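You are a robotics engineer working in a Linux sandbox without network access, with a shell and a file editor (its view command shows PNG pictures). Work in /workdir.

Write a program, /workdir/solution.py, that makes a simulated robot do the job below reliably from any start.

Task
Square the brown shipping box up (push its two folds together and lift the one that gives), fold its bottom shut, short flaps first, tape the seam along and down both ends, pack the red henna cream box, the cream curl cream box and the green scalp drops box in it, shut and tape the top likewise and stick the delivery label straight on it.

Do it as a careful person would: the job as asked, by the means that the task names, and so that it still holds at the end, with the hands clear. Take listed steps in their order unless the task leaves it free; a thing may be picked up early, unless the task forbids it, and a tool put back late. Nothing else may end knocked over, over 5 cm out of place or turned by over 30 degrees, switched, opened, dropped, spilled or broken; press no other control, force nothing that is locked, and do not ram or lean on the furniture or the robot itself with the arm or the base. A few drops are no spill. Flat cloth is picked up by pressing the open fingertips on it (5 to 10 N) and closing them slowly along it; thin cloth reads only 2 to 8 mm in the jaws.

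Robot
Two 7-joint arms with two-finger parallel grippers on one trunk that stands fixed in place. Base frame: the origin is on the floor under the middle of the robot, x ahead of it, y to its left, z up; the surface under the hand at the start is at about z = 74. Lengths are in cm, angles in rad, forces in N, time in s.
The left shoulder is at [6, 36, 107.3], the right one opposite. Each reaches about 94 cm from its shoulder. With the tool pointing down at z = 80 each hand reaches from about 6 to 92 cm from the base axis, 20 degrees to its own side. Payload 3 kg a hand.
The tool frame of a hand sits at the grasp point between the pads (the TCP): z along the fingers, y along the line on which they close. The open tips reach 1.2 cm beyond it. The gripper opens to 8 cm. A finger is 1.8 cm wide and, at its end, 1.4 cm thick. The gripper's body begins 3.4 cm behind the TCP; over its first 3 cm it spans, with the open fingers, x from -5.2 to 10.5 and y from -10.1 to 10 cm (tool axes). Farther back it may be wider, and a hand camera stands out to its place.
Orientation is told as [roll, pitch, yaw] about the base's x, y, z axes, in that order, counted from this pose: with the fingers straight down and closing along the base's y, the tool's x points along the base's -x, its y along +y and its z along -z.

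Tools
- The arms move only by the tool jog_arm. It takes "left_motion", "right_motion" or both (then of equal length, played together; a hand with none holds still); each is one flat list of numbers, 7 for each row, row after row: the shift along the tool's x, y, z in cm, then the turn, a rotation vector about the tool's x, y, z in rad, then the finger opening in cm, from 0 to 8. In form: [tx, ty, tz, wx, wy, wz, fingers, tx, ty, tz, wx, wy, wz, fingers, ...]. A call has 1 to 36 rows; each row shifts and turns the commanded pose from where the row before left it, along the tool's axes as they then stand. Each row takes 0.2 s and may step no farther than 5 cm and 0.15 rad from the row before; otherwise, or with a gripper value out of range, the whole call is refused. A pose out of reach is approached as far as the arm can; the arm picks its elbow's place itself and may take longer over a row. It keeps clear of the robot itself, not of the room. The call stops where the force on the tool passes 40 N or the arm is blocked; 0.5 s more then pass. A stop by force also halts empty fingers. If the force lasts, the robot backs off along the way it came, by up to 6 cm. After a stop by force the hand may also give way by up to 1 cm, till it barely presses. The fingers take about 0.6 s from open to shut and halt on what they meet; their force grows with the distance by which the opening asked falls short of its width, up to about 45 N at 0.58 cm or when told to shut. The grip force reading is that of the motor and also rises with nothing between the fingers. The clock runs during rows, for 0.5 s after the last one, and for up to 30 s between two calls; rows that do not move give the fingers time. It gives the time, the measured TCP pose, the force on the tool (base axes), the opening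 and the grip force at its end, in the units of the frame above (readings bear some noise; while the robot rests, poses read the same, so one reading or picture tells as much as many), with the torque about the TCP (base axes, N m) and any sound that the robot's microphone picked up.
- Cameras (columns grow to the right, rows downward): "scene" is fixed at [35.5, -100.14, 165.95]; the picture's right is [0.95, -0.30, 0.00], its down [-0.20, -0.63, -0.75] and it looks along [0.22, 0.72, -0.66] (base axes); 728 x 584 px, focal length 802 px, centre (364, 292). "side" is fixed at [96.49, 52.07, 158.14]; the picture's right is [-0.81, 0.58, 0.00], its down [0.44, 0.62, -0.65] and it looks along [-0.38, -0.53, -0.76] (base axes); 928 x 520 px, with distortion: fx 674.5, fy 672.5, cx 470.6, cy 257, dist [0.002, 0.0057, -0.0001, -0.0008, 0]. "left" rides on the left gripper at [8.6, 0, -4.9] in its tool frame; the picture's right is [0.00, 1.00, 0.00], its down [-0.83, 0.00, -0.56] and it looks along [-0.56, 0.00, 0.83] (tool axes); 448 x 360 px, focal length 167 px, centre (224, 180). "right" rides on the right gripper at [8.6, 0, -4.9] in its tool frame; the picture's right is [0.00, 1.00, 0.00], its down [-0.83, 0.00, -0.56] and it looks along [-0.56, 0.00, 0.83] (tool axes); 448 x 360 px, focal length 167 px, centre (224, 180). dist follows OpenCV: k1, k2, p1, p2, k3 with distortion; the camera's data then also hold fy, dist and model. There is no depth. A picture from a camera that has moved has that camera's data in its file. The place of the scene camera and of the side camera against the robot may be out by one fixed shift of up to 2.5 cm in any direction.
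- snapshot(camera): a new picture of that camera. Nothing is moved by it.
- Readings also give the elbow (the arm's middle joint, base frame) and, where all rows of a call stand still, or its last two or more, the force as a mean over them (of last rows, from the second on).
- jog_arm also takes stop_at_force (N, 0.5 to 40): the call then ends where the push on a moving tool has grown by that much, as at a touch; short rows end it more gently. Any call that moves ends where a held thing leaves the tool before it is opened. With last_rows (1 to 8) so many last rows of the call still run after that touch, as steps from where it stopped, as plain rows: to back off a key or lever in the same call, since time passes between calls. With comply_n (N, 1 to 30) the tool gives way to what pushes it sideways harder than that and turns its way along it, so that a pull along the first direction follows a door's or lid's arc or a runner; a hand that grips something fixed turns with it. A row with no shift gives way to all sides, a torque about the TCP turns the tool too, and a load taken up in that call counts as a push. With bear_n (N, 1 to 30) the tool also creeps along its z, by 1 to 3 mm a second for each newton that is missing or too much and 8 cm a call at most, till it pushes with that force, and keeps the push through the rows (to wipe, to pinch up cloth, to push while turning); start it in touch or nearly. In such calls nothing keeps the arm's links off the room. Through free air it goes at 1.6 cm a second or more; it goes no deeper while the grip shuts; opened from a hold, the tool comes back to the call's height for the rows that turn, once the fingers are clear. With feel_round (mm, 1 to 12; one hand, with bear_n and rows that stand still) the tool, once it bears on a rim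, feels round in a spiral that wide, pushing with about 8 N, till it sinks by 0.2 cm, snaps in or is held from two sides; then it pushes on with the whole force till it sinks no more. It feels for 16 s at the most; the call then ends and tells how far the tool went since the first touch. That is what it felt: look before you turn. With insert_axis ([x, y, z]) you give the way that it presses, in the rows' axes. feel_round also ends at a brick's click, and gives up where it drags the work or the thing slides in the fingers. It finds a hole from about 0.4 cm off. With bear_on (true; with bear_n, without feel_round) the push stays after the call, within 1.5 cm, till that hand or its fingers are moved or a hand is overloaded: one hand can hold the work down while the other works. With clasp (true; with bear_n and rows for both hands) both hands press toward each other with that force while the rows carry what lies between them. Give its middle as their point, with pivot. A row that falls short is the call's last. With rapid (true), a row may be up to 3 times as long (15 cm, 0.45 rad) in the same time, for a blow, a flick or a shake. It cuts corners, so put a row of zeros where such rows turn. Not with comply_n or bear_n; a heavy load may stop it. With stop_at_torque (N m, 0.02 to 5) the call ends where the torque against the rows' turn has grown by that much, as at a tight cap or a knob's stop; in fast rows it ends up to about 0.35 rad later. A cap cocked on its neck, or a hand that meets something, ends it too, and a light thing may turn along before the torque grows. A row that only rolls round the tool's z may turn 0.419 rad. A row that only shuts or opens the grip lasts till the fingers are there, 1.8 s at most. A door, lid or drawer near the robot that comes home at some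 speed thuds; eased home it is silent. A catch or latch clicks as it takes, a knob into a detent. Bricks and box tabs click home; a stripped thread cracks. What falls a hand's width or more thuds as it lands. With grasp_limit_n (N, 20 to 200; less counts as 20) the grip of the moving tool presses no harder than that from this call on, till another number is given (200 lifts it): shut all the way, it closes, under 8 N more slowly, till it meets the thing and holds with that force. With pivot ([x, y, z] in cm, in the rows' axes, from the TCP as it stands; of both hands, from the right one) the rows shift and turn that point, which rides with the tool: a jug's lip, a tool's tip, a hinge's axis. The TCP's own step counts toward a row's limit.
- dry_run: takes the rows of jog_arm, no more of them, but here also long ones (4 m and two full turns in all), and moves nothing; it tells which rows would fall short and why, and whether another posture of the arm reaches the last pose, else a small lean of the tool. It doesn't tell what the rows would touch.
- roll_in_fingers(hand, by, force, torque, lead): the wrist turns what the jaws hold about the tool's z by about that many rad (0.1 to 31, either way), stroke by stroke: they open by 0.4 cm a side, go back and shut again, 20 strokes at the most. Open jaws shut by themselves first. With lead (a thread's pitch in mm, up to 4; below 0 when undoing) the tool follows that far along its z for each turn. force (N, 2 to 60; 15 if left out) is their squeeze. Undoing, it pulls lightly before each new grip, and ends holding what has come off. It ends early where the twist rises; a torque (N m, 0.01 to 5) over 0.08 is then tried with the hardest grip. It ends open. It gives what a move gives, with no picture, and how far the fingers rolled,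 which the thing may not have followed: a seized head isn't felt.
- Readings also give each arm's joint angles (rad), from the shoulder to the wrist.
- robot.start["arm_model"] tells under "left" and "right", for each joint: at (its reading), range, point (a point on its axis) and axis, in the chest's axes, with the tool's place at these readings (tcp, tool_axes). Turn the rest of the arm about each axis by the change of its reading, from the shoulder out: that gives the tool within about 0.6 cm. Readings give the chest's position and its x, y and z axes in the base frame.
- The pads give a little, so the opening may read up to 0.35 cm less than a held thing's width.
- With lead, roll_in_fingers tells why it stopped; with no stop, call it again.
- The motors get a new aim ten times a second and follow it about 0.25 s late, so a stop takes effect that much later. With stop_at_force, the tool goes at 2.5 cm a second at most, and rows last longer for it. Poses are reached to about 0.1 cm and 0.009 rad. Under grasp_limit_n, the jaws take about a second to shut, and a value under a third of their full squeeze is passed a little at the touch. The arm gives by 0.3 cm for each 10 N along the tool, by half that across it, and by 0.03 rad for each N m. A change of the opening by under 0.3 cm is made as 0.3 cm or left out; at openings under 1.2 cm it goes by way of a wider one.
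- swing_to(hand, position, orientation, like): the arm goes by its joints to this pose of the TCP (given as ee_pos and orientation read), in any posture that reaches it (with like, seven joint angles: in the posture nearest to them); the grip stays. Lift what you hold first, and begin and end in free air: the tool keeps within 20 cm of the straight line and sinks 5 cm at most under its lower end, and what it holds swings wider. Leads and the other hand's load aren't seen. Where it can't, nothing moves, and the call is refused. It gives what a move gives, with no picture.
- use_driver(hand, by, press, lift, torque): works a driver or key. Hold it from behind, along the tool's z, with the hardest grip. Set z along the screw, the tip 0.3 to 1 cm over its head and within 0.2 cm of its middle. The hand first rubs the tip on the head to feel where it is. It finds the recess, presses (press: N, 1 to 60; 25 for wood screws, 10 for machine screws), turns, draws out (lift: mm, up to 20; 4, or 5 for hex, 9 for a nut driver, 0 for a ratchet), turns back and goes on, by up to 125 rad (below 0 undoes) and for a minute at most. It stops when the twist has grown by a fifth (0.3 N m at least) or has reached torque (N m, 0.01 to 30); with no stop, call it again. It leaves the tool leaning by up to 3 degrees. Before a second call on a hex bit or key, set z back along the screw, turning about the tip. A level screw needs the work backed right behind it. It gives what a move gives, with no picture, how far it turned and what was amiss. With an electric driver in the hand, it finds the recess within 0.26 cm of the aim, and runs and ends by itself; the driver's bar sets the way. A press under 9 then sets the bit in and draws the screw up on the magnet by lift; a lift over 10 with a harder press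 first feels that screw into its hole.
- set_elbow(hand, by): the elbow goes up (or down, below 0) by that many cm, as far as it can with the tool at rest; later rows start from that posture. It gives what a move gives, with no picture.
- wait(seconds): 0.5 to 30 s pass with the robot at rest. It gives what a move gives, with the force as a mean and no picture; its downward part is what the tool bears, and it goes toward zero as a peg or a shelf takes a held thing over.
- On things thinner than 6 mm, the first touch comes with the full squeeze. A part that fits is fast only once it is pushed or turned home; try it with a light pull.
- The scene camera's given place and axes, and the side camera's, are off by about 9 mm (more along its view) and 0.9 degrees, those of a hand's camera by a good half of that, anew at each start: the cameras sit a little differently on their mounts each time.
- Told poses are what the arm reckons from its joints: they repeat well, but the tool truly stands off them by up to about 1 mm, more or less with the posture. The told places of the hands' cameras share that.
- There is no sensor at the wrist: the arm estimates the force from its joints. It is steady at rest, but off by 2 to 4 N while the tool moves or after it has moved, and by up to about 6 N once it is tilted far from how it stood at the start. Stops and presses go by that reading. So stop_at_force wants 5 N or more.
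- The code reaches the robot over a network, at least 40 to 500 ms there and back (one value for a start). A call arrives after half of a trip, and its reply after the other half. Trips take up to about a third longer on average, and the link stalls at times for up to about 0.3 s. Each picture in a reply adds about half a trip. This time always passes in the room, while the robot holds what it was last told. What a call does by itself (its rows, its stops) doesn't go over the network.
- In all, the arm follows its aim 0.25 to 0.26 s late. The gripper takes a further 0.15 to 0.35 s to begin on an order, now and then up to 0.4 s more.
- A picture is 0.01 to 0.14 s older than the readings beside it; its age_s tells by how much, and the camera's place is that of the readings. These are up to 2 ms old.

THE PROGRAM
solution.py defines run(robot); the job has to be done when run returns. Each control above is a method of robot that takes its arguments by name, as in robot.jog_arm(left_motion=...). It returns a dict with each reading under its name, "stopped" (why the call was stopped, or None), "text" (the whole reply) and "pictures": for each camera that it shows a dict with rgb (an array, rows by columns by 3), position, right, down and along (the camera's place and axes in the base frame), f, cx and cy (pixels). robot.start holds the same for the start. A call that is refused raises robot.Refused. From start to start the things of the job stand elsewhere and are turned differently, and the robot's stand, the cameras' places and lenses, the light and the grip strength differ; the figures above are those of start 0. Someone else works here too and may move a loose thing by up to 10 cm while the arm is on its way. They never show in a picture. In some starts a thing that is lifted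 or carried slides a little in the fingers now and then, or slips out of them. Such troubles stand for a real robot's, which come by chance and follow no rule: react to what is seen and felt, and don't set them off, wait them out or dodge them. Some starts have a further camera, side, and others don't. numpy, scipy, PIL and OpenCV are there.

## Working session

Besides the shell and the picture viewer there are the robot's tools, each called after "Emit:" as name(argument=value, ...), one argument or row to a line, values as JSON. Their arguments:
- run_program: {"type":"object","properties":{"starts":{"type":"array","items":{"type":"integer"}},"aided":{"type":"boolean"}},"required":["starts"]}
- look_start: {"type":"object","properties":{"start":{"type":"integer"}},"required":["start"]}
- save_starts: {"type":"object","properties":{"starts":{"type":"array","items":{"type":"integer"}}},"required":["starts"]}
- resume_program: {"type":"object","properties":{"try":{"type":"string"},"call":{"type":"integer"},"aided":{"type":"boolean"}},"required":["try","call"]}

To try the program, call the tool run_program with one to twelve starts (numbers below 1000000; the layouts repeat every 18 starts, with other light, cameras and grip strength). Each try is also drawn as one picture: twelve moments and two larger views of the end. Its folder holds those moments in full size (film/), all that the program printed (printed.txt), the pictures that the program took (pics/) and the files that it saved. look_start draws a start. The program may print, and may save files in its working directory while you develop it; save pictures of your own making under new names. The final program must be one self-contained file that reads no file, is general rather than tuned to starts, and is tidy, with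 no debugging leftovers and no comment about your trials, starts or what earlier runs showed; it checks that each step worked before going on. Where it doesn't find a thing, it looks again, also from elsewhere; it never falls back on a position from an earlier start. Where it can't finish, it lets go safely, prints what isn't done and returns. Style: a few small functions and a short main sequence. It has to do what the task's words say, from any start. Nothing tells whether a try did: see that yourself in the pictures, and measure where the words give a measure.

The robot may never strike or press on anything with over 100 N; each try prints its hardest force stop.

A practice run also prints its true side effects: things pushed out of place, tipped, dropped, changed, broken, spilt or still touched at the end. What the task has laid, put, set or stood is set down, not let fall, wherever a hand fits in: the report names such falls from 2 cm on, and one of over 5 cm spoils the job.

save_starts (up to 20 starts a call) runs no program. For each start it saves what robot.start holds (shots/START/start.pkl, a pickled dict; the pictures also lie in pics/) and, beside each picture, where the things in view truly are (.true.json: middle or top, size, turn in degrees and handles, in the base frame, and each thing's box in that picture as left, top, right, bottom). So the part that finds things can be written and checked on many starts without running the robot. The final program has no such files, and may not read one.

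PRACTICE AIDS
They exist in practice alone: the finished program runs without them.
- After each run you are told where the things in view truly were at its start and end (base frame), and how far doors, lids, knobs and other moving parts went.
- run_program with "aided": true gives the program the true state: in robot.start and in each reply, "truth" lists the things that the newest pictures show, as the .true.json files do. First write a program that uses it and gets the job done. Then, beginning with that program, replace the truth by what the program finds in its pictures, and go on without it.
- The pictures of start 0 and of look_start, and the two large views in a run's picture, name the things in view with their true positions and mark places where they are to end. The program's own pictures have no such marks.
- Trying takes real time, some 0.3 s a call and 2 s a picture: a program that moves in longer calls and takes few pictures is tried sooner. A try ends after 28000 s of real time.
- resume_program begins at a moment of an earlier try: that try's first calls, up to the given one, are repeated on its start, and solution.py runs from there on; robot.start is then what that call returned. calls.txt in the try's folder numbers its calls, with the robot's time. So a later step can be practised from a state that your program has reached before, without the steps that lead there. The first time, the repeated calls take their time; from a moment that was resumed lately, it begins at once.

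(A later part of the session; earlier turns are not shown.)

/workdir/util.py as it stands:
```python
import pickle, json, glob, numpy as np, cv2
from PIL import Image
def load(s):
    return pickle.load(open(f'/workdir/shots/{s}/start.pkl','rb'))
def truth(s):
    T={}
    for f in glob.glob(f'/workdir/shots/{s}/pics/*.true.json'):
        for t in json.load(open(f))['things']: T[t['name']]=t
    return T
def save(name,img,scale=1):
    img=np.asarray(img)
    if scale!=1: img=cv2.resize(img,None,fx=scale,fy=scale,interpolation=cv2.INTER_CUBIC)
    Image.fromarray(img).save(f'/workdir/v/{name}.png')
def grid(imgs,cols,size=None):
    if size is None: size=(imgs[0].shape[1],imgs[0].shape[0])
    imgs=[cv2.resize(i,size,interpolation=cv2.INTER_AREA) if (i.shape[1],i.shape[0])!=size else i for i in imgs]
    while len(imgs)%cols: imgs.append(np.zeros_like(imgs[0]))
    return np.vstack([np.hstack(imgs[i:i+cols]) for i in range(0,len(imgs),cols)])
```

View /workdir/v/a.png

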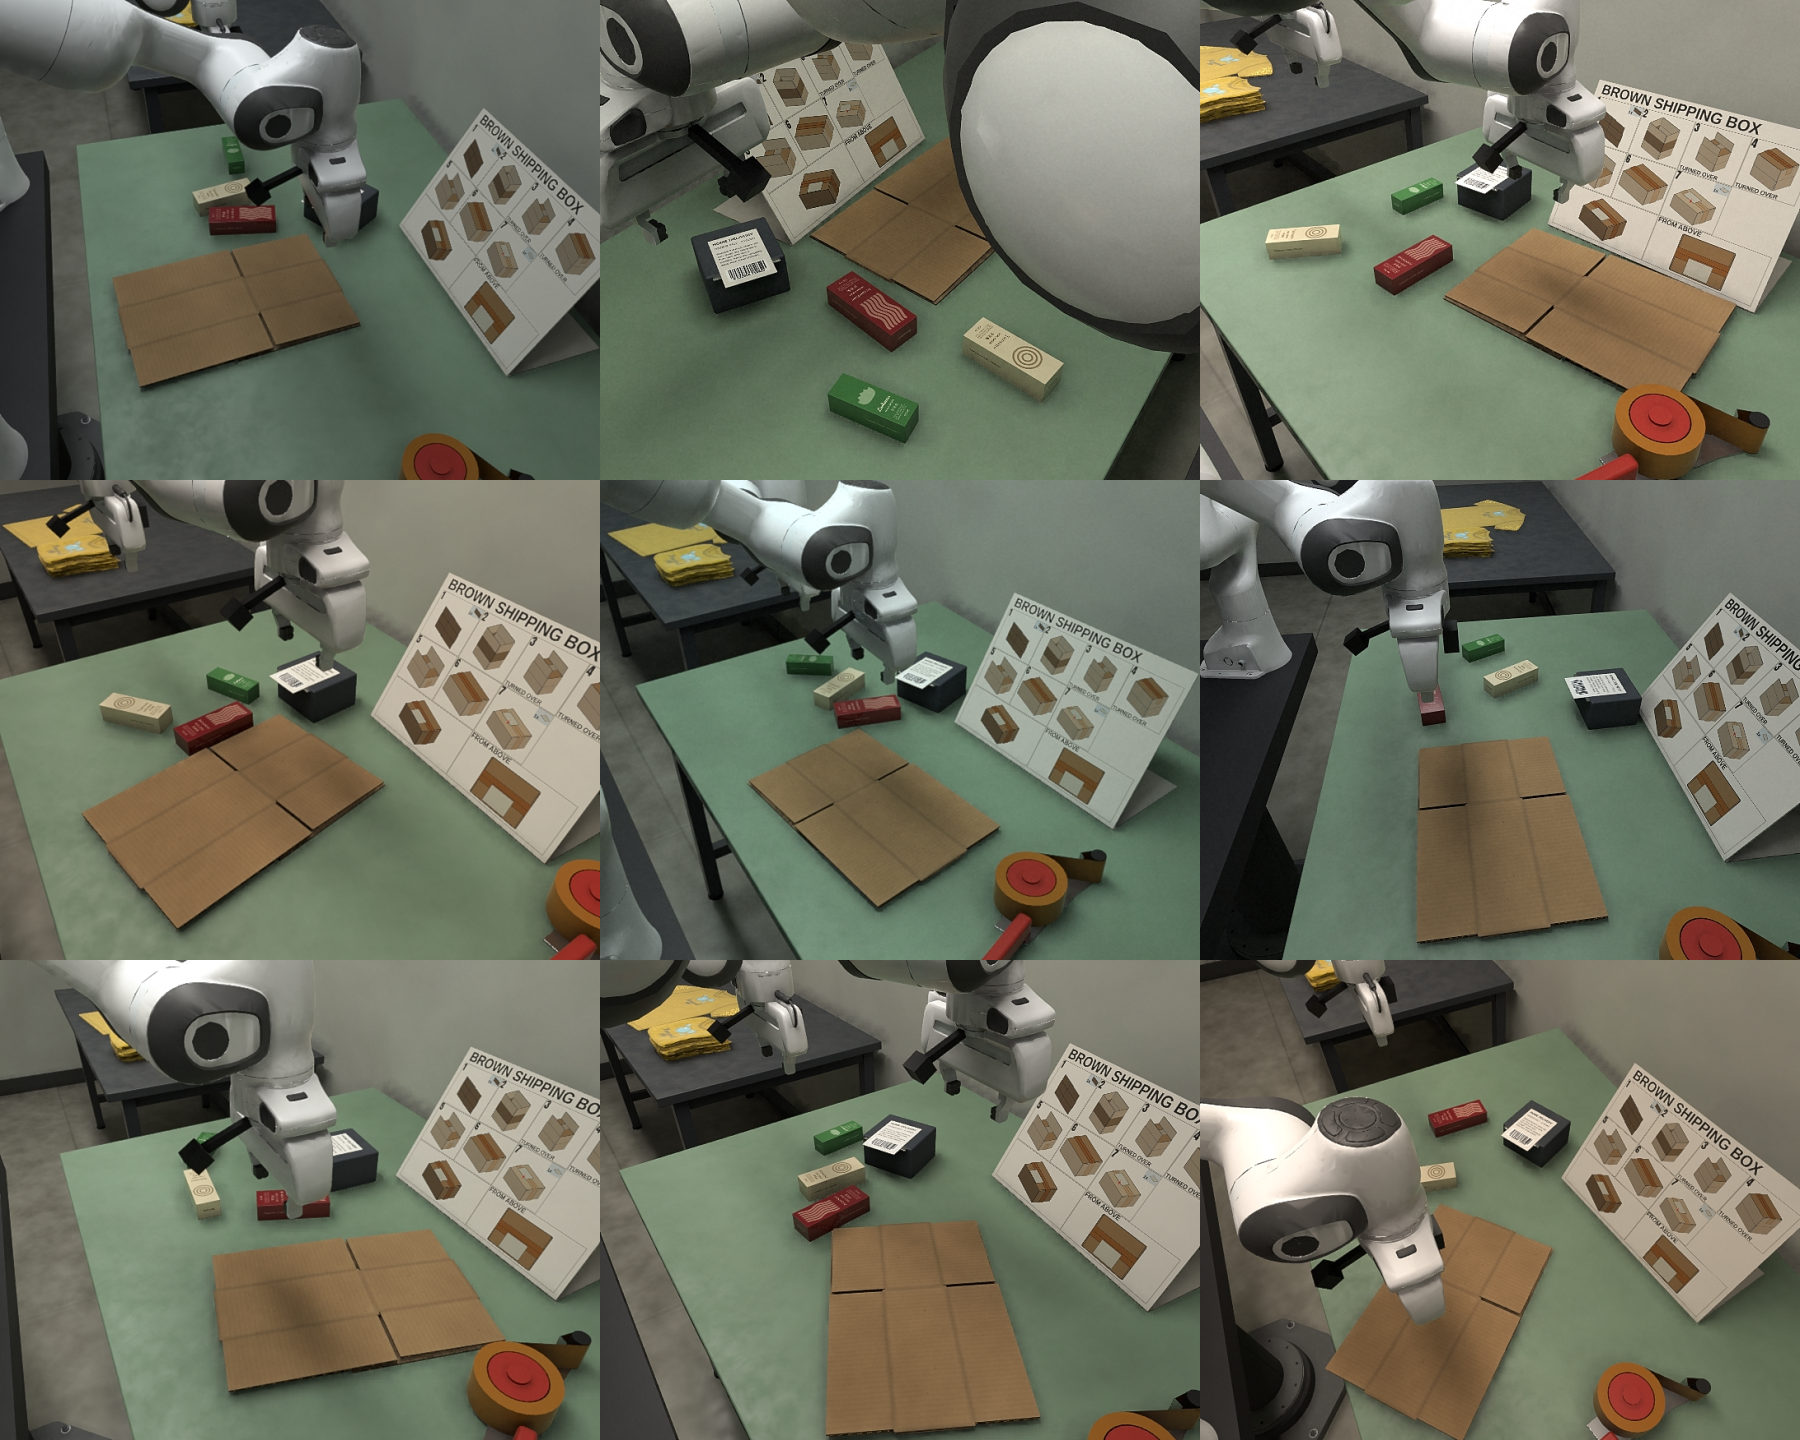

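View /workdir/v/b.png

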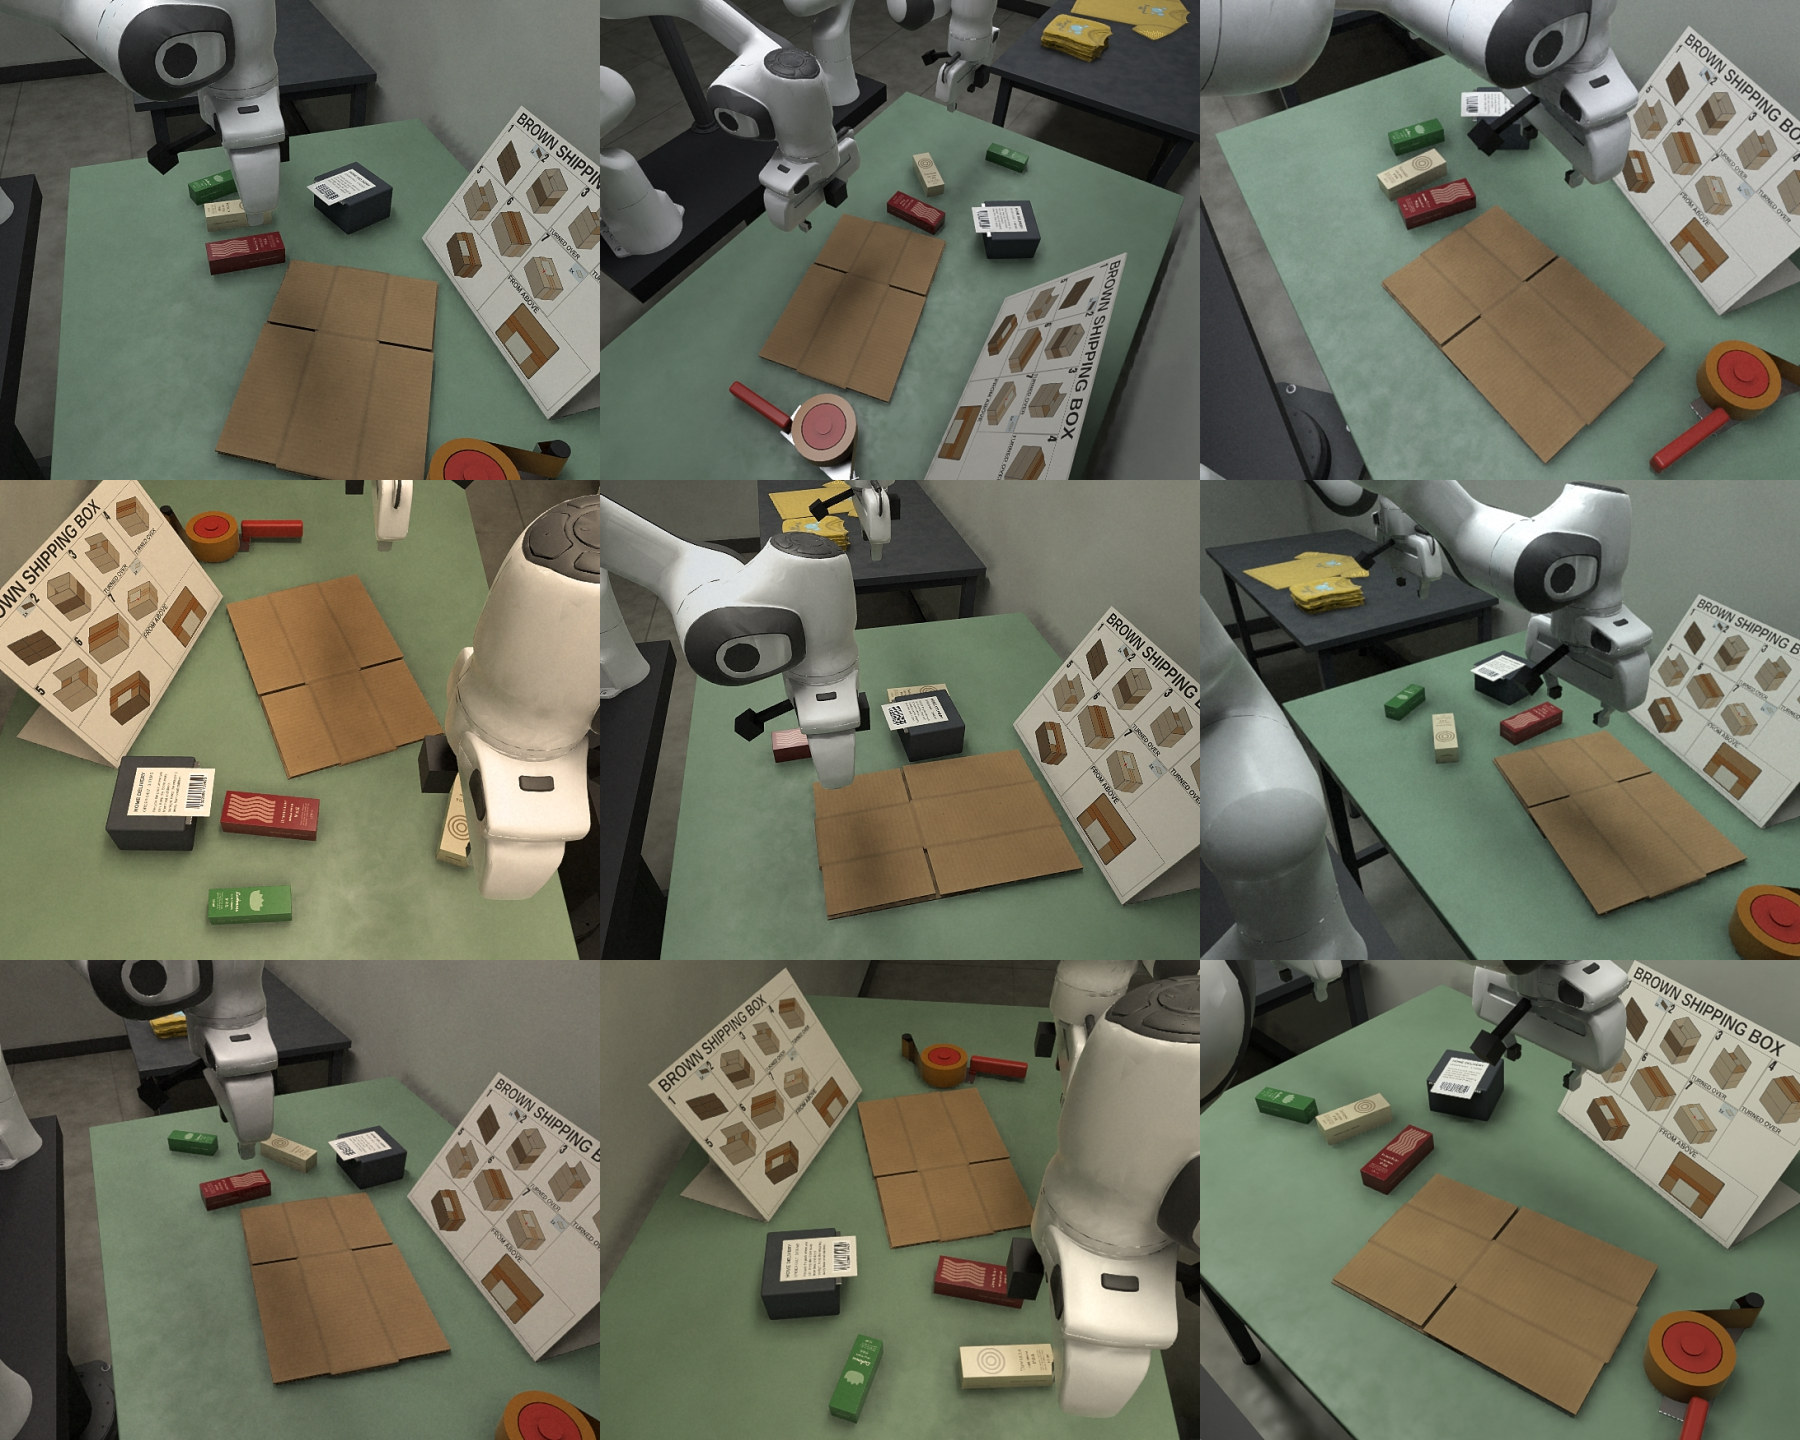

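```bash
cd /workdir; python3 -c "
from util import *
d=load(0)
a=d['pictures']['side']['rgb'][50:150,160:340]
b=load(10)['pictures']['scene']['rgb'][440:584,140:340]
c=load(4)['pictures']['scene']['rgb'][430:584,420:630]
e=load(12)['pictures']['scene']['rgb'][10:110,180:380]
f=load(17)['pictures']['scene']['rgb'][384:584,500:728]
g=load(16)['pictures']['scene']['rgb'][70:170,350:530]
def fit(i):
    s=min(700/i.shape[1],480/i.shape[0]); i=cv2.resize(i,None,fx=s,fy=s,interpolation=cv2.INTER_CUBIC)
    o=np.zeros((480,700,3),np.uint8); o[:i.shape[0],:i.shape[1]]=i[:480,:700]; return np.clip(o*1.5,0,255).astype(np.uint8)
save('a',grid([fit(x) for x in (a,b,c,e,f,g)],2))
for s in (0,1,13):
  for n,t in truth(s).items():
    if 'shipping' in n: print(s,{k:v for k,v in t.items() if k!='box'})
"
```

```text
0 {'name': 'brown shipping box', 'centre': [58.4, -13.1, 74.2], 'size': [24.0, 10.1, 0.4], 'yaw': -175.0, 'tilt': 0, 'foot_top_z': [74.0, 74.3]}
0 {'name': 'brown shipping box inside', 'top': [58.0, -8.7, 82.8], 'size': [22.8, 15.8], 'yaw': -175.0}
0 {'name': 'brown shipping box left top flap', 'centre': [62.6, -21.8, 74.9], 'handles': [[62.9, -25.3, 74.9]], 'moves': 'turns', 'axis': [1.0, 0.08, -0.03], 'pivot': [62.3, -17.5, 74.9], 'now': 0.0, 'shut_open': [90.0, 0.0]}
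0 {'name': 'brown shipping box front top flap', 'centre': [59.2, -22.5, 74.2], 'handles': [[59.4, -26.0, 74.2]], 'moves': 'turns', 'axis': [-1.0, -0.08, 0.0], 'pivot': [58.8, -18.2, 74.2], 'now': 0.0, 'shut_open': [90.0, 0.0]}
0 {'name': 'brown shipping box left wall', 'centre': [61.9, -12.9, 74.9], 'moves': 'turns', 'axis': [-0.08, 1.0, 0.0], 'pivot': [53.4, -13.5, 75.0], 'now': 2.0, 'shut_open': [90.0, 0.0]}
0 {'name': 'brown shipping box back top flap', 'centre': [42.2, -23.9, 75.2], 'handles': [[42.5, -27.3, 75.2]], 'moves': 'turns', 'axis': [1.0, 0.08, 0.0], 'pivot': [41.9, -19.6, 75.2], 'now': 0.0, 'shut_open': [90.0, 0.0]}
0 {'name': 'brown shipping box right top flap', 'centre': [38.7, -23.7, 74.5], 'handles': [[39.0, -27.2, 74.5]], 'moves': 'turns', 'axis': [-1.0, -0.08, 0.03], 'pivot': [38.3, -19.4, 74.5], 'now': -0.0, 'shut_open': [90.0, 0.0]}
0 {'name': 'brown shipping box back wall', 'centre': [41.5, -14.5, 75.2], 'moves': 'turns', 'axis': [-0.08, 1.0, 0.0], 'pivot': [29.5, -15.5, 75.0], 'now': 178.0, 'shut_open': [90.0, 0.0]}
0 {'name': 'brown shipping box left bottom flap', 'centre': [61.2, -3.9, 74.9], 'handles': [[58.2, -0.6, 75.0]], 'moves': 'turns', 'axis': [-1.0, -0.08, 0.03], 'pivot': [61.5, -8.2, 74.9], 'now': 0.0, 'shut_open': [90.0, 0.0]}
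0 {'name': 'brown shipping box front bottom flap', 'centre': [57.6, -3.8, 74.2], 'handles': [[61.3, 0.0, 74.2]], 'moves': 'turns', 'axis': [1.0, 0.08, 0.0], 'pivot': [58.0, -8.1, 74.2], 'now': 0.0, 'shut_open': [90.0, 0.0]}
1 {'name': 'brown shipping box', 'centre': [69.0, -17.9, 74.2], 'size': [24.0, 10.1, 0.4], 'yaw': -93.0, 'tilt': 0, 'foot_top_z': [74.0, 74.3]}
1 {'name': 'brown shipping box inside', 'top': [64.6, -17.7, 82.8], 'size': [22.8, 15.8], 'yaw': -93.0}
1 {'name': 'brown shipping box back bottom flap', 'centre': [58.7, -34.3, 75.2], 'handles': [[55.0, -38.0, 75.2]], 'moves': 'turns', 'axis': [-0.06, -1.0, 0.0], 'pivot': [63.0, -34.6, 75.2], 'now': 0.0, 'shut_open': [90.0, 0.0]}
1 {'name': 'brown shipping box back wall', 'centre': [68.1, -34.9, 75.2], 'moves': 'turns', 'axis': [-1.0, 0.06, 0.0], 'pivot': [67.4, -46.9, 75.0], 'now': 178.0, 'shut_open': [90.0, 0.0]}
1 {'name': 'brown shipping box right bottom flap', 'centre': [58.9, -37.9, 74.5], 'handles': [[55.6, -34.9, 74.4]], 'moves': 'turns', 'axis': [0.06, 1.0, -0.03], 'pivot': [63.2, -38.1, 74.5], 'now': -0.0, 'shut_open': [90.0, 0.0]}
1 {'name': 'brown shipping box right wall', 'centre': [67.9, -38.4, 74.5], 'moves': 'turns', 'axis': [-1.0, 0.06, 0.0], 'pivot': [68.4, -29.9, 74.3], 'now': 2.0, 'shut_open': [90.0, 0.0]}
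1 {'name': 'brown shipping box front bottom flap', 'centre': [59.7, -17.4, 74.2], 'handles': [[56.4, -13.3, 74.2]], 'moves': 'turns', 'axis': [0.06, 1.0, 0.0], 'pivot': [64.0, -17.6, 74.2], 'now': 0.0, 'shut_open': [90.0, 0.0]}
1 {'name': 'brown shipping box back top flap', 'centre': [77.4, -35.4, 75.2], 'handles': [[80.9, -35.6, 75.2]], 'moves': 'turns', 'axis': [0.06, 1.0, 0.0], 'pivot': [73.1, -35.2, 75.2], 'now': 0.0, 'shut_open': [90.0, 0.0]}
1 {'name': 'brown shipping box left bottom flap', 'centre': [60.3, -13.9, 74.9], 'handles': [[56.6, -16.4, 75.0]], 'moves': 'turns', 'axis': [-0.06, -1.0, 0.03], 'pivot': [64.6, -14.2, 74.9], 'now': 0.0, 'shut_open': [90.0, 0.0]}
1 {'name': 'brown shipping box left wall', 'centre': [69.2, -14.4, 74.9], 'moves': 'turns', 'axis': [-1.0, 0.06, 0.0], 'pivot': [68.8, -22.9, 75.0], 'now': 2.0, 'shut_open': [90.0, 0.0]}
1 {'name': 'brown shipping box right top flap', 'centre': [76.8, -38.9, 74.5], 'handles': [[80.3, -39.1, 74.5]], 'moves': 'turns', 'axis': [-0.06, -1.0, 0.03], 'pivot': [72.5, -38.7, 74.5], 'now': -0.0, 'shut_open': [90.0, 0.0]}
1 {'name': 'brown shipping box front top flap', 'centre': [78.4, -18.5, 74.2], 'handles': [[81.9, -18.7, 74.2]], 'moves': 'turns', 'axis': [-0.06, -1.0, 0.0], 'pivot': [74.1, -18.2, 74.2], 'now': 0.0, 'shut_open': [90.0, 0.0]}
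13 {'name': 'brown shipping box', 'centre': [59.2, -21.8, 74.2], 'size': [24.0, 10.1, 0.4], 'yaw': -1.0, 'tilt': 0, 'foot_top_z': [74.0, 74.3]}
13 {'name': 'brown shipping box inside', 'top': [59.1, -26.3, 82.8], 'size': [22.8, 15.8], 'yaw': -1.0}
13 {'name': 'brown shipping box left wall', 'centre': [55.7, -21.8, 74.9], 'moves': 'turns', 'axis': [-0.01, -1.0, 0.0], 'pivot': [64.2, -21.9, 75.0], 'now': 2.0, 'shut_open': [90.0, 0.0]}
13 {'name': 'brown shipping box left bottom flap', 'centre': [55.6, -30.8, 74.9], 'handles': [[58.3, -34.3, 75.0]], 'moves': 'turns', 'axis': [1.0, -0.01, 0.03], 'pivot': [55.6, -26.5, 74.9], 'now': 0.0, 'shut_open': [90.0, 0.0]}
13 {'name': 'brown shipping box front bottom flap', 'centre': [59.1, -31.2, 74.2], 'handles': [[55.1, -34.7, 74.2]], 'moves': 'turns', 'axis': [-1.0, 0.01, 0.0], 'pivot': [59.1, -26.9, 74.2], 'now': 0.0, 'shut_open': [90.0, 0.0]}
13 {'name': 'brown shipping box left top flap', 'centre': [55.8, -12.8, 74.9], 'handles': [[55.8, -9.3, 74.9]], 'moves': 'turns', 'axis': [-1.0, 0.01, -0.03], 'pivot': [55.7, -17.1, 74.9], 'now': 0.0, 'shut_open': [90.0, 0.0]}
13 {'name': 'brown shipping box front top flap', 'centre': [59.3, -12.5, 74.2], 'handles': [[59.4, -9.0, 74.2]], 'moves': 'turns', 'axis': [1.0, -0.01, 0.0], 'pivot': [59.3, -16.8, 74.2], 'now': 0.0, 'shut_open': [90.0, 0.0]}
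13 {'name': 'brown shipping box back wall', 'centre': [76.2, -22.0, 75.2], 'moves': 'turns', 'axis': [-0.01, -1.0, 0.0], 'pivot': [88.2, -22.2, 75.0], 'now': 178.0, 'shut_open': [90.0, 0.0]}
13 {'name': 'brown shipping box back bottom flap', 'centre': [76.1, -31.4, 75.2], 'handles': [[79.9, -34.9, 75.2]], 'moves': 'turns', 'axis': [1.0, -0.01, 0.0], 'pivot': [76.1, -27.1, 75.2], 'now': 0.0, 'shut_open': [90.0, 0.0]}
13 {'name': 'brown shipping box back top flap', 'centre': [76.3, -12.7, 75.2], 'handles': [[76.3, -9.2, 75.2]], 'moves': 'turns', 'axis': [-1.0, 0.01, 0.0], 'pivot': [76.2, -17.0, 75.2], 'now': 0.0, 'shut_open': [90.0, 0.0]}
13 {'name': 'brown shipping box right bottom flap', 'centre': [79.6, -31.1, 74.5], 'handles': [[76.8, -34.5, 74.4]], 'moves': 'turns', 'axis': [-1.0, 0.01, -0.03], 'pivot': [79.6, -26.8, 74.5], 'now': -0.0, 'shut_open': [90.0, 0.0]}
```

View /workdir/v/a.png

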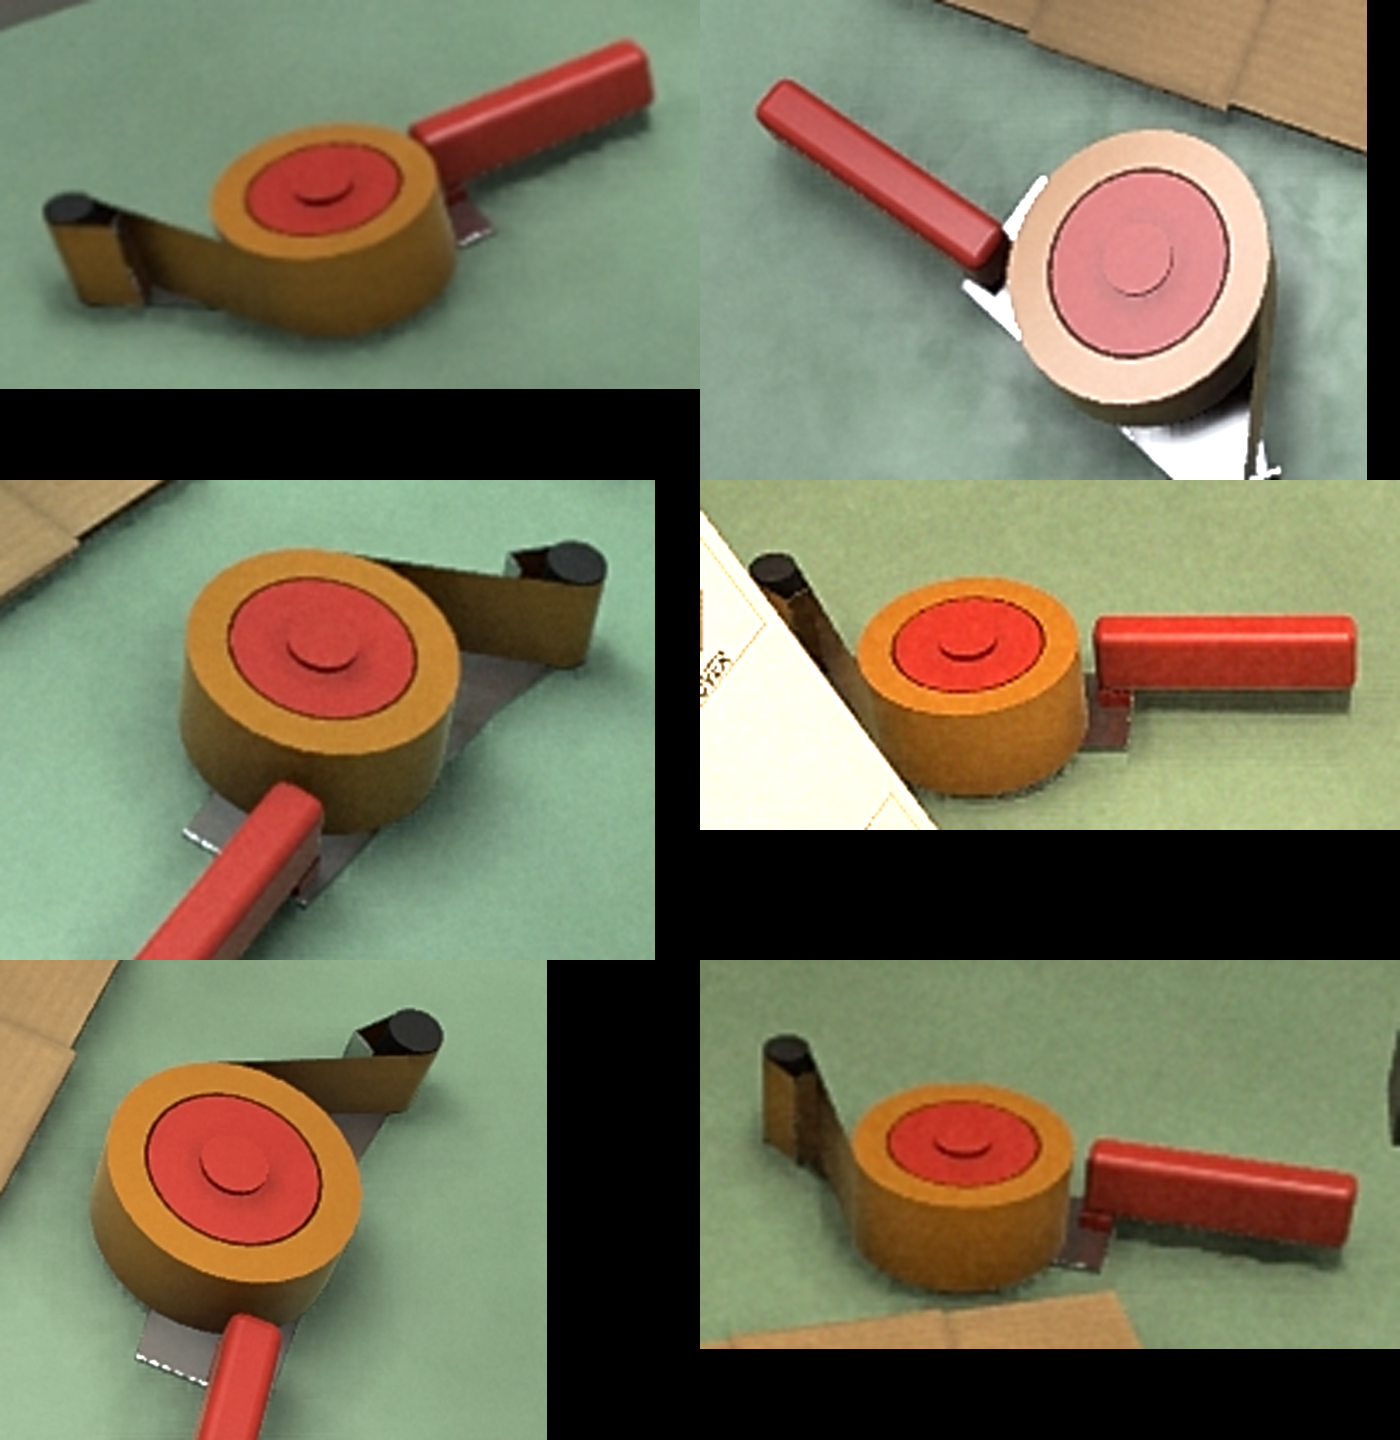

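```bash
cd /workdir; cat >> util.py <<'EOF'
def proj(p,P):
    d=np.asarray(P,float)-p['position']; z=d@p['along']
    return np.stack([p['cx']+p['f']*(d@p['right'])/z, p['cy']+p.get('fy',p['f'])*(d@p['down'])/z],-1), z
def ortho(p,z=74,xr=(15,115),yr=(-90,60),res=4):
    xs=np.arange(xr[1],xr[0],-1/res); ys=np.arange(yr[1],yr[0],-1/res)
    X,Y=np.meshgrid(xs,ys,indexing='ij')
    uv,d=proj(p,np.stack([X,Y,np.full_like(X,z)],-1)); uv[d<1]=-10
    return cv2.remap(p['rgb'],uv[...,0].astype('f4'),uv[...,1].astype('f4'),cv2.INTER_LINEAR)
EOF
python3 -c "
from util import *
ims=[]
for s in range(18):
    d=load(s); o=ortho(d['pictures']['side']); 
    o2=ortho(d['pictures']['scene']); m=o.sum(2)==0; o[m]=o2[m]
    for x in range(20,115,10): cv2.line(o,(0,(115-x)*4),(8 if x%50 else 600,(115-x)*4),(255,255,0),1)
    for y in range(-80,60,10): cv2.line(o,((60-y)*4,0),((60-y)*4,8 if y%50 else 400),(255,255,0),1)
    cv2.putText(o,str(s),(10,30),0,1,(255,255,0),2); ims.append(o)
save('a',grid(ims,4,(480,320)))
"
```

```text
(no output)
```

View /workdir/v/a.png

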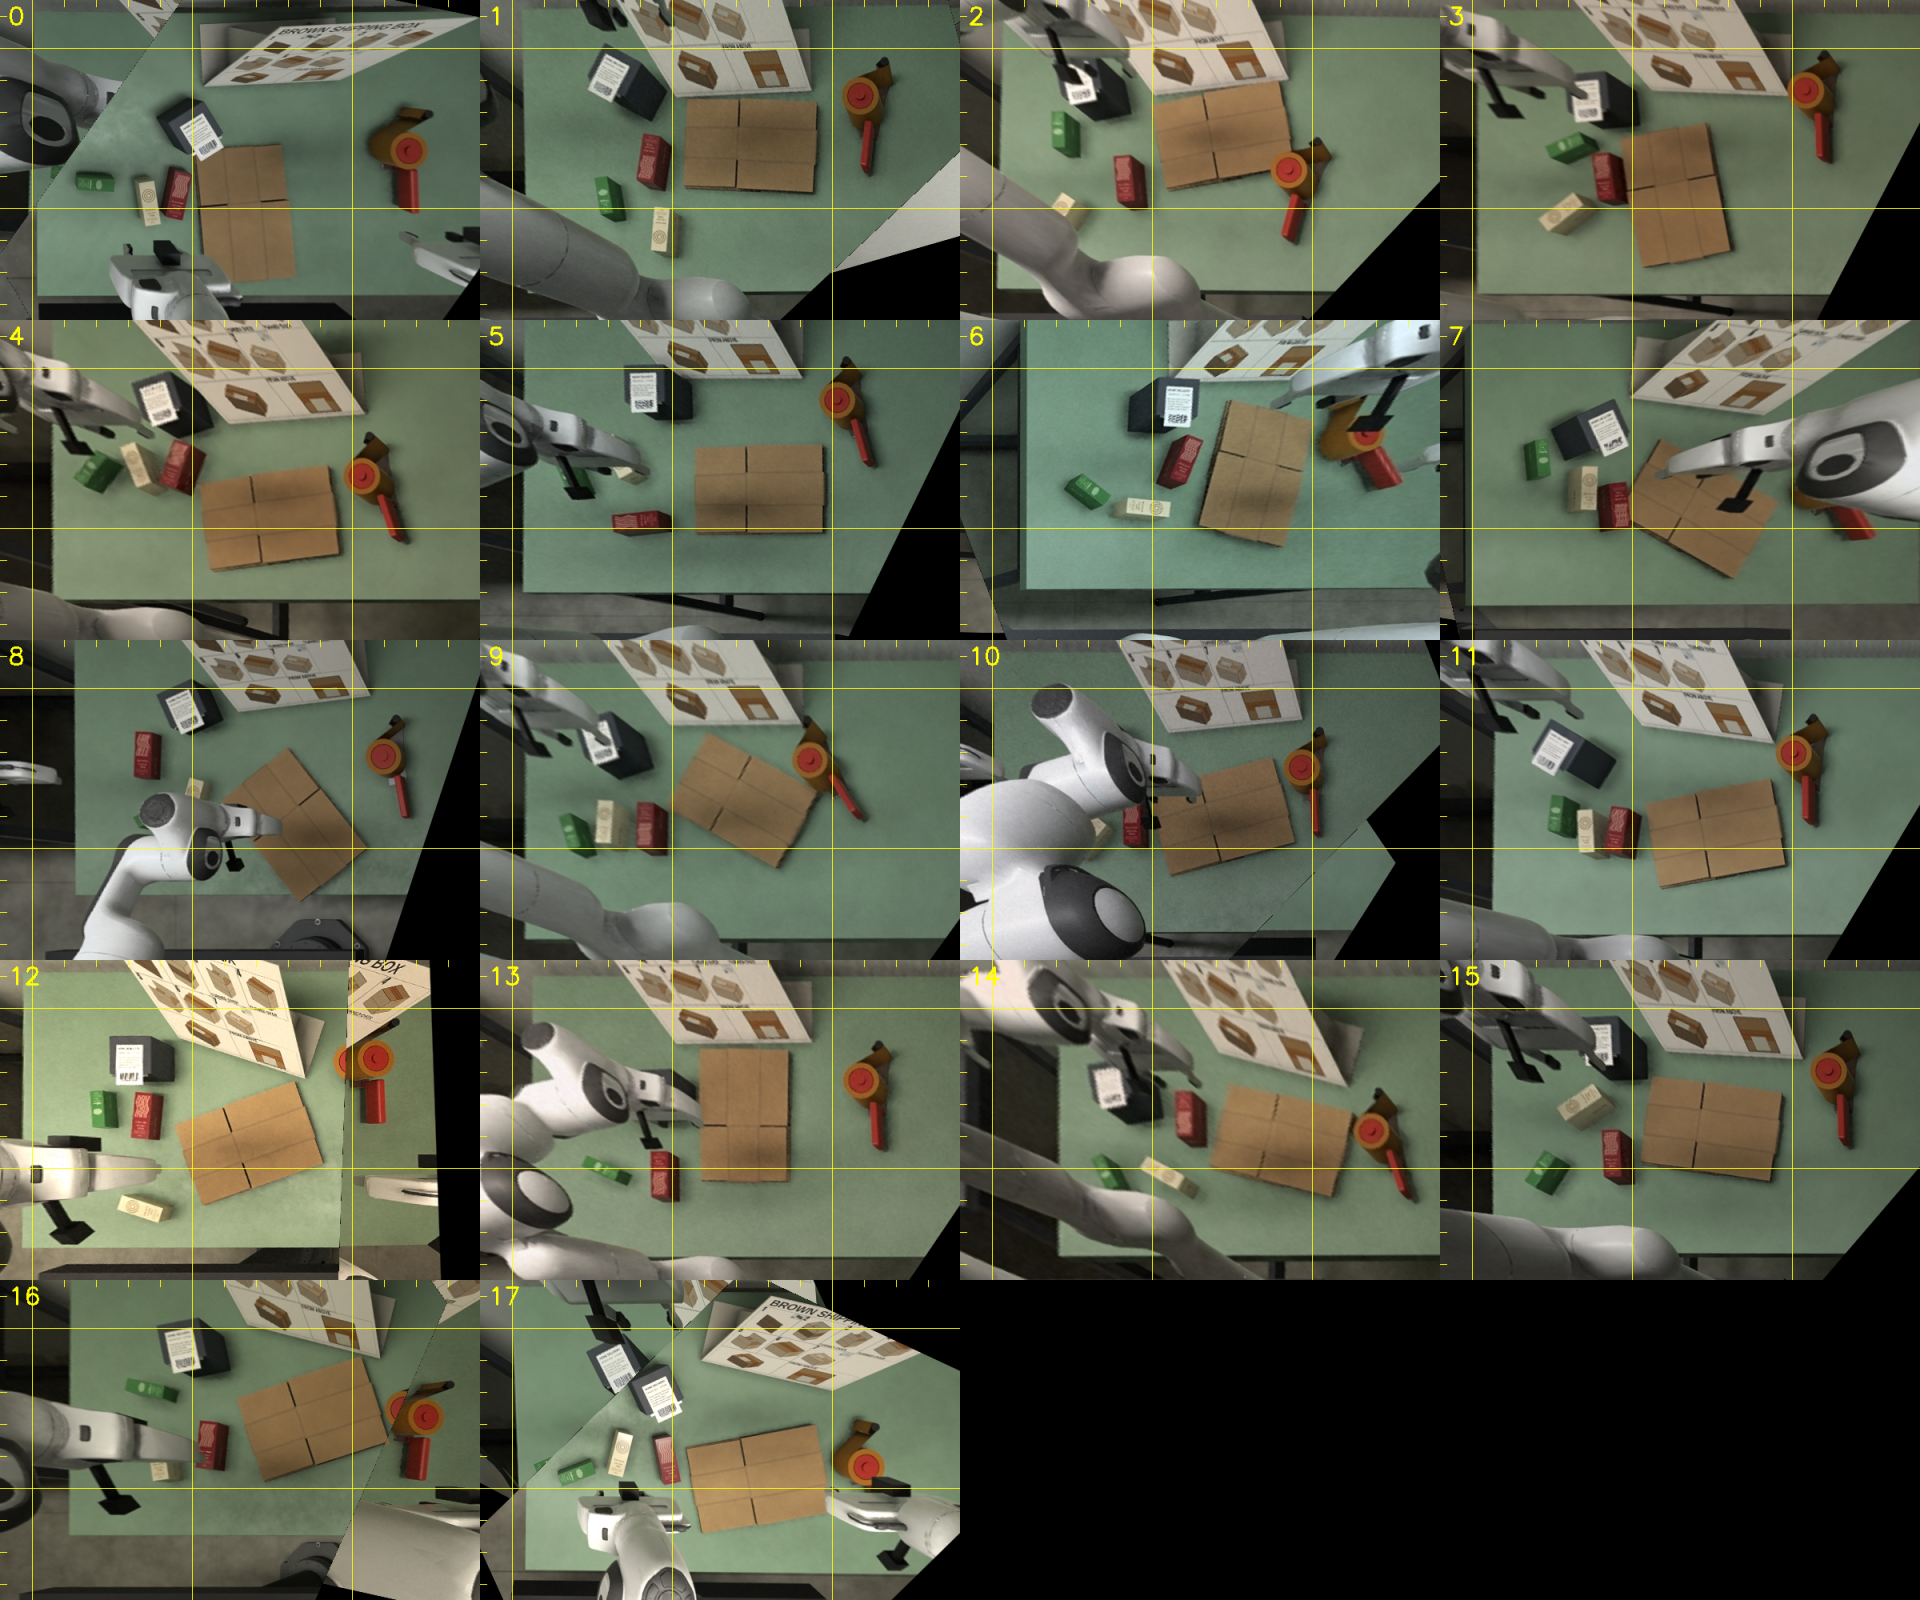

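```bash
cd /workdir; cat > xlib.py <<'EOF'
import numpy as np, cv2, time, pickle
from PIL import Image
from scipy.spatial.transform import Rotation as Rot
R0=np.diag([-1.,1,-1])
def rv(v): return Rot.from_rotvec(v).as_matrix()
def Rx(a): return rv([np.radians(a),0,0])
def Ry(a): return rv([0,np.radians(a),0])
def Rz(a): return rv([0,0,np.radians(a)])
def ori(o): return Rot.from_euler('xyz',o).as_matrix()@R0
def eul(R): return Rot.from_matrix(R@R0).as_euler('xyz')
def down(yaw=0): return Rz(yaw)@R0
def A(*a): return np.array(a,float)
class Bot:
    def __init__(s,robot):
        s.r=robot; s.last=robot.start; s.n=0
        s.cmd={h:s.pose(h) for h in ('left','right')}
        s.gap={h:float(np.clip(s.last[h+'_finger_gap'],0,8)) for h in ('left','right')}
        for h in s.gap:
            if s.last[h+'_grip_force']>8: s.gap[h]=0.
    def pose(s,h): return np.array(s.last[h+'_ee_pos']),ori(s.last[h+'_orientation'])
    def sync(s,h): s.cmd[h]=s.pose(h)
    def plan(s,h,wps,step,turn,ns=None):
        p,R=s.cmd[h]; g=s.gap[h]; out=[]
        for w in wps:
            q=p if w[0] is None else np.array(w[0],float); Q=R if len(w)<2 or w[1] is None else w[1]; g=g if len(w)<3 or w[2] is None else w[2]
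            out.append((p,R,q,Q,g,max(1,int(np.ceil(max(np.linalg.norm(q-p)/step,Rot.from_matrix(R.T@Q).magnitude()/turn)-1e-6)))))
            p,R=q,Q
        return out
    def go(s,left=None,right=None,step=3.,turn=0.12,tag='',**kw):
        W={h:(w if isinstance(w,list) else [w]) for h,w in (('left',left),('right',right)) if w is not None}
        P={h:s.plan(h,w,step,turn) for h,w in W.items()}
        m=max(len(p) for p in P.values()); poses={h:[] for h in P}
        for i in range(m):
            n=max(p[i][5] for p in P.values() if i<len(p))
            for h,pl in P.items():
                if i<len(pl):
                    p,R,q,Q,g,_=pl[i]; w=Rot.from_matrix(R.T@Q).as_rotvec()
                    poses[h]+=[(p+(q-p)*k/n,R@rv(w*k/n),g) for k in range(1,n+1)]
                else: poses[h]+=[poses[h][-1]]*n
        N=len(next(iter(poses.values())))
        for a in range(0,N,36):
            args={}
            for h in poses:
                p,R=s.cmd[h]; rows=[]
                for q,Q,g in poses[h][a:a+36]:
                    rows+=[*(R.T@(q-p)),*Rot.from_matrix(R.T@Q).as_rotvec(),g]; p,R=q,Q
                args[h+'_motion']=[float(x) for x in rows]; s.cmd[h]=(p,R); s.gap[h]=g
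            s.last=s.r.jog_arm(**args,**kw); s.n+=1
            s.report(tag,poses)
            if s.last['stopped'] or 'bear_n' in kw or 'comply_n' in kw:
                for h in poses: s.sync(h)
            if s.last['stopped']: break
        return s.last
    def report(s,tag,hs):
        L=s.last; t=f"#{s.n} {tag} t={L['t']:.1f}"
        for h in hs:
            p,R=s.pose(h); c,C=s.cmd[h]
            t+=f" | {h[0]} {np.round(p,1).tolist()} e{np.round(p-c,2).tolist()} a{np.degrees(Rot.from_matrix(C.T@R).magnitude()):.1f} F{np.round(L[h+'_force'],1).tolist()} g{L[h+'_finger_gap']:.2f}/{L[h+'_grip_force']:.0f}"
        extra=[l for l in L['text'].split('\n') if not l.startswith(('t:','left_','right_','chest'))]
        print(t, L['stopped'] or '', ' '.join(extra)[:400])
    def swing(s,h,p,R,like=None):
        kw={} if like is None else dict(like=[float(x) for x in like])
        s.last=s.r.swing_to(hand=h,position=[float(x) for x in p],orientation=[float(x) for x in eul(R)],**kw); s.n+=1
        s.cmd[h]=(np.array(p,float),R); s.report('swing',[h]); print('   q',s.last[h+'_joint angles']); s.sync(h)
    def wait(s,t=0.5):
        s.last=s.r.wait(seconds=t); s.n+=1; s.report('wait',['left','right'])
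    def snap(s,cam,name=None):
        r=s.r.snapshot(camera=cam); s.n+=1; s.snapr=r; p=r['pictures'][cam]
        if name: pickle.dump(p,open(name+'.pkl','wb'))
        return p
    def things(s,r=None):
        return {t['name'].replace('brown shipping box','box'):t for t in (r or s.last).get('truth',[])}
EOF
cat > mk.sh <<'EOF'
#!/bin/bash
cd /workdir; cat xlib.py "$@" > solution.py
EOF
chmod +x mk.sh
cat > e1.py <<'EOF'
def run(robot):
    import os
    print(os.getcwd(), os.listdir('.'), os.path.exists('/workdir/xlib.py'))
    print([a for a in dir(robot) if not a.startswith('_')])
    b=Bot(robot); print(type(robot.start['truth']), len(robot.start['truth']))
    t0=time.time()
    r=b.go(right=(A(72,-59,92),down(0)),left=(A(72,10,95),down(0)))
    print(r.keys(), r['pictures'].keys(), time.time()-t0); print(r['text']); print(len(r.get('truth',[])))
    b.snap('right','g0'); print(b.snapr.keys(), b.snapr['text'], time.time()-t0)
    b.go(right=(A(72,-59,88),Ry(25)@down(0)))
    b.snap('right','g1')
    b.go(right=(A(80,-58,85),Ry(25)@down(0)))
    b.snap('right','g2')
    b.go(right=(A(78,-54,86),Rz(-70)@Ry(0)@down(0)))
    b.snap('right','g3')
    b.go(right=(A(62,-59,88),Ry(25)@down(0)),left=(A(66,-2,86),Rz(32)@Ry(-25)@down(0)))
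    b.snap('right','g4'); b.snap('left','f0')
    b.go(right=(A(70,-59,100),Ry(30)@down(0)),left=(A(75,4,92),Rz(32)@Ry(25)@down(0)))
    b.snap('right','g5'); b.snap('left','f1'); b.snap('scene'); b.snap('side')
    print(time.time()-t0)
EOF
./mk.sh e1.py
```

```text
(no output)
```

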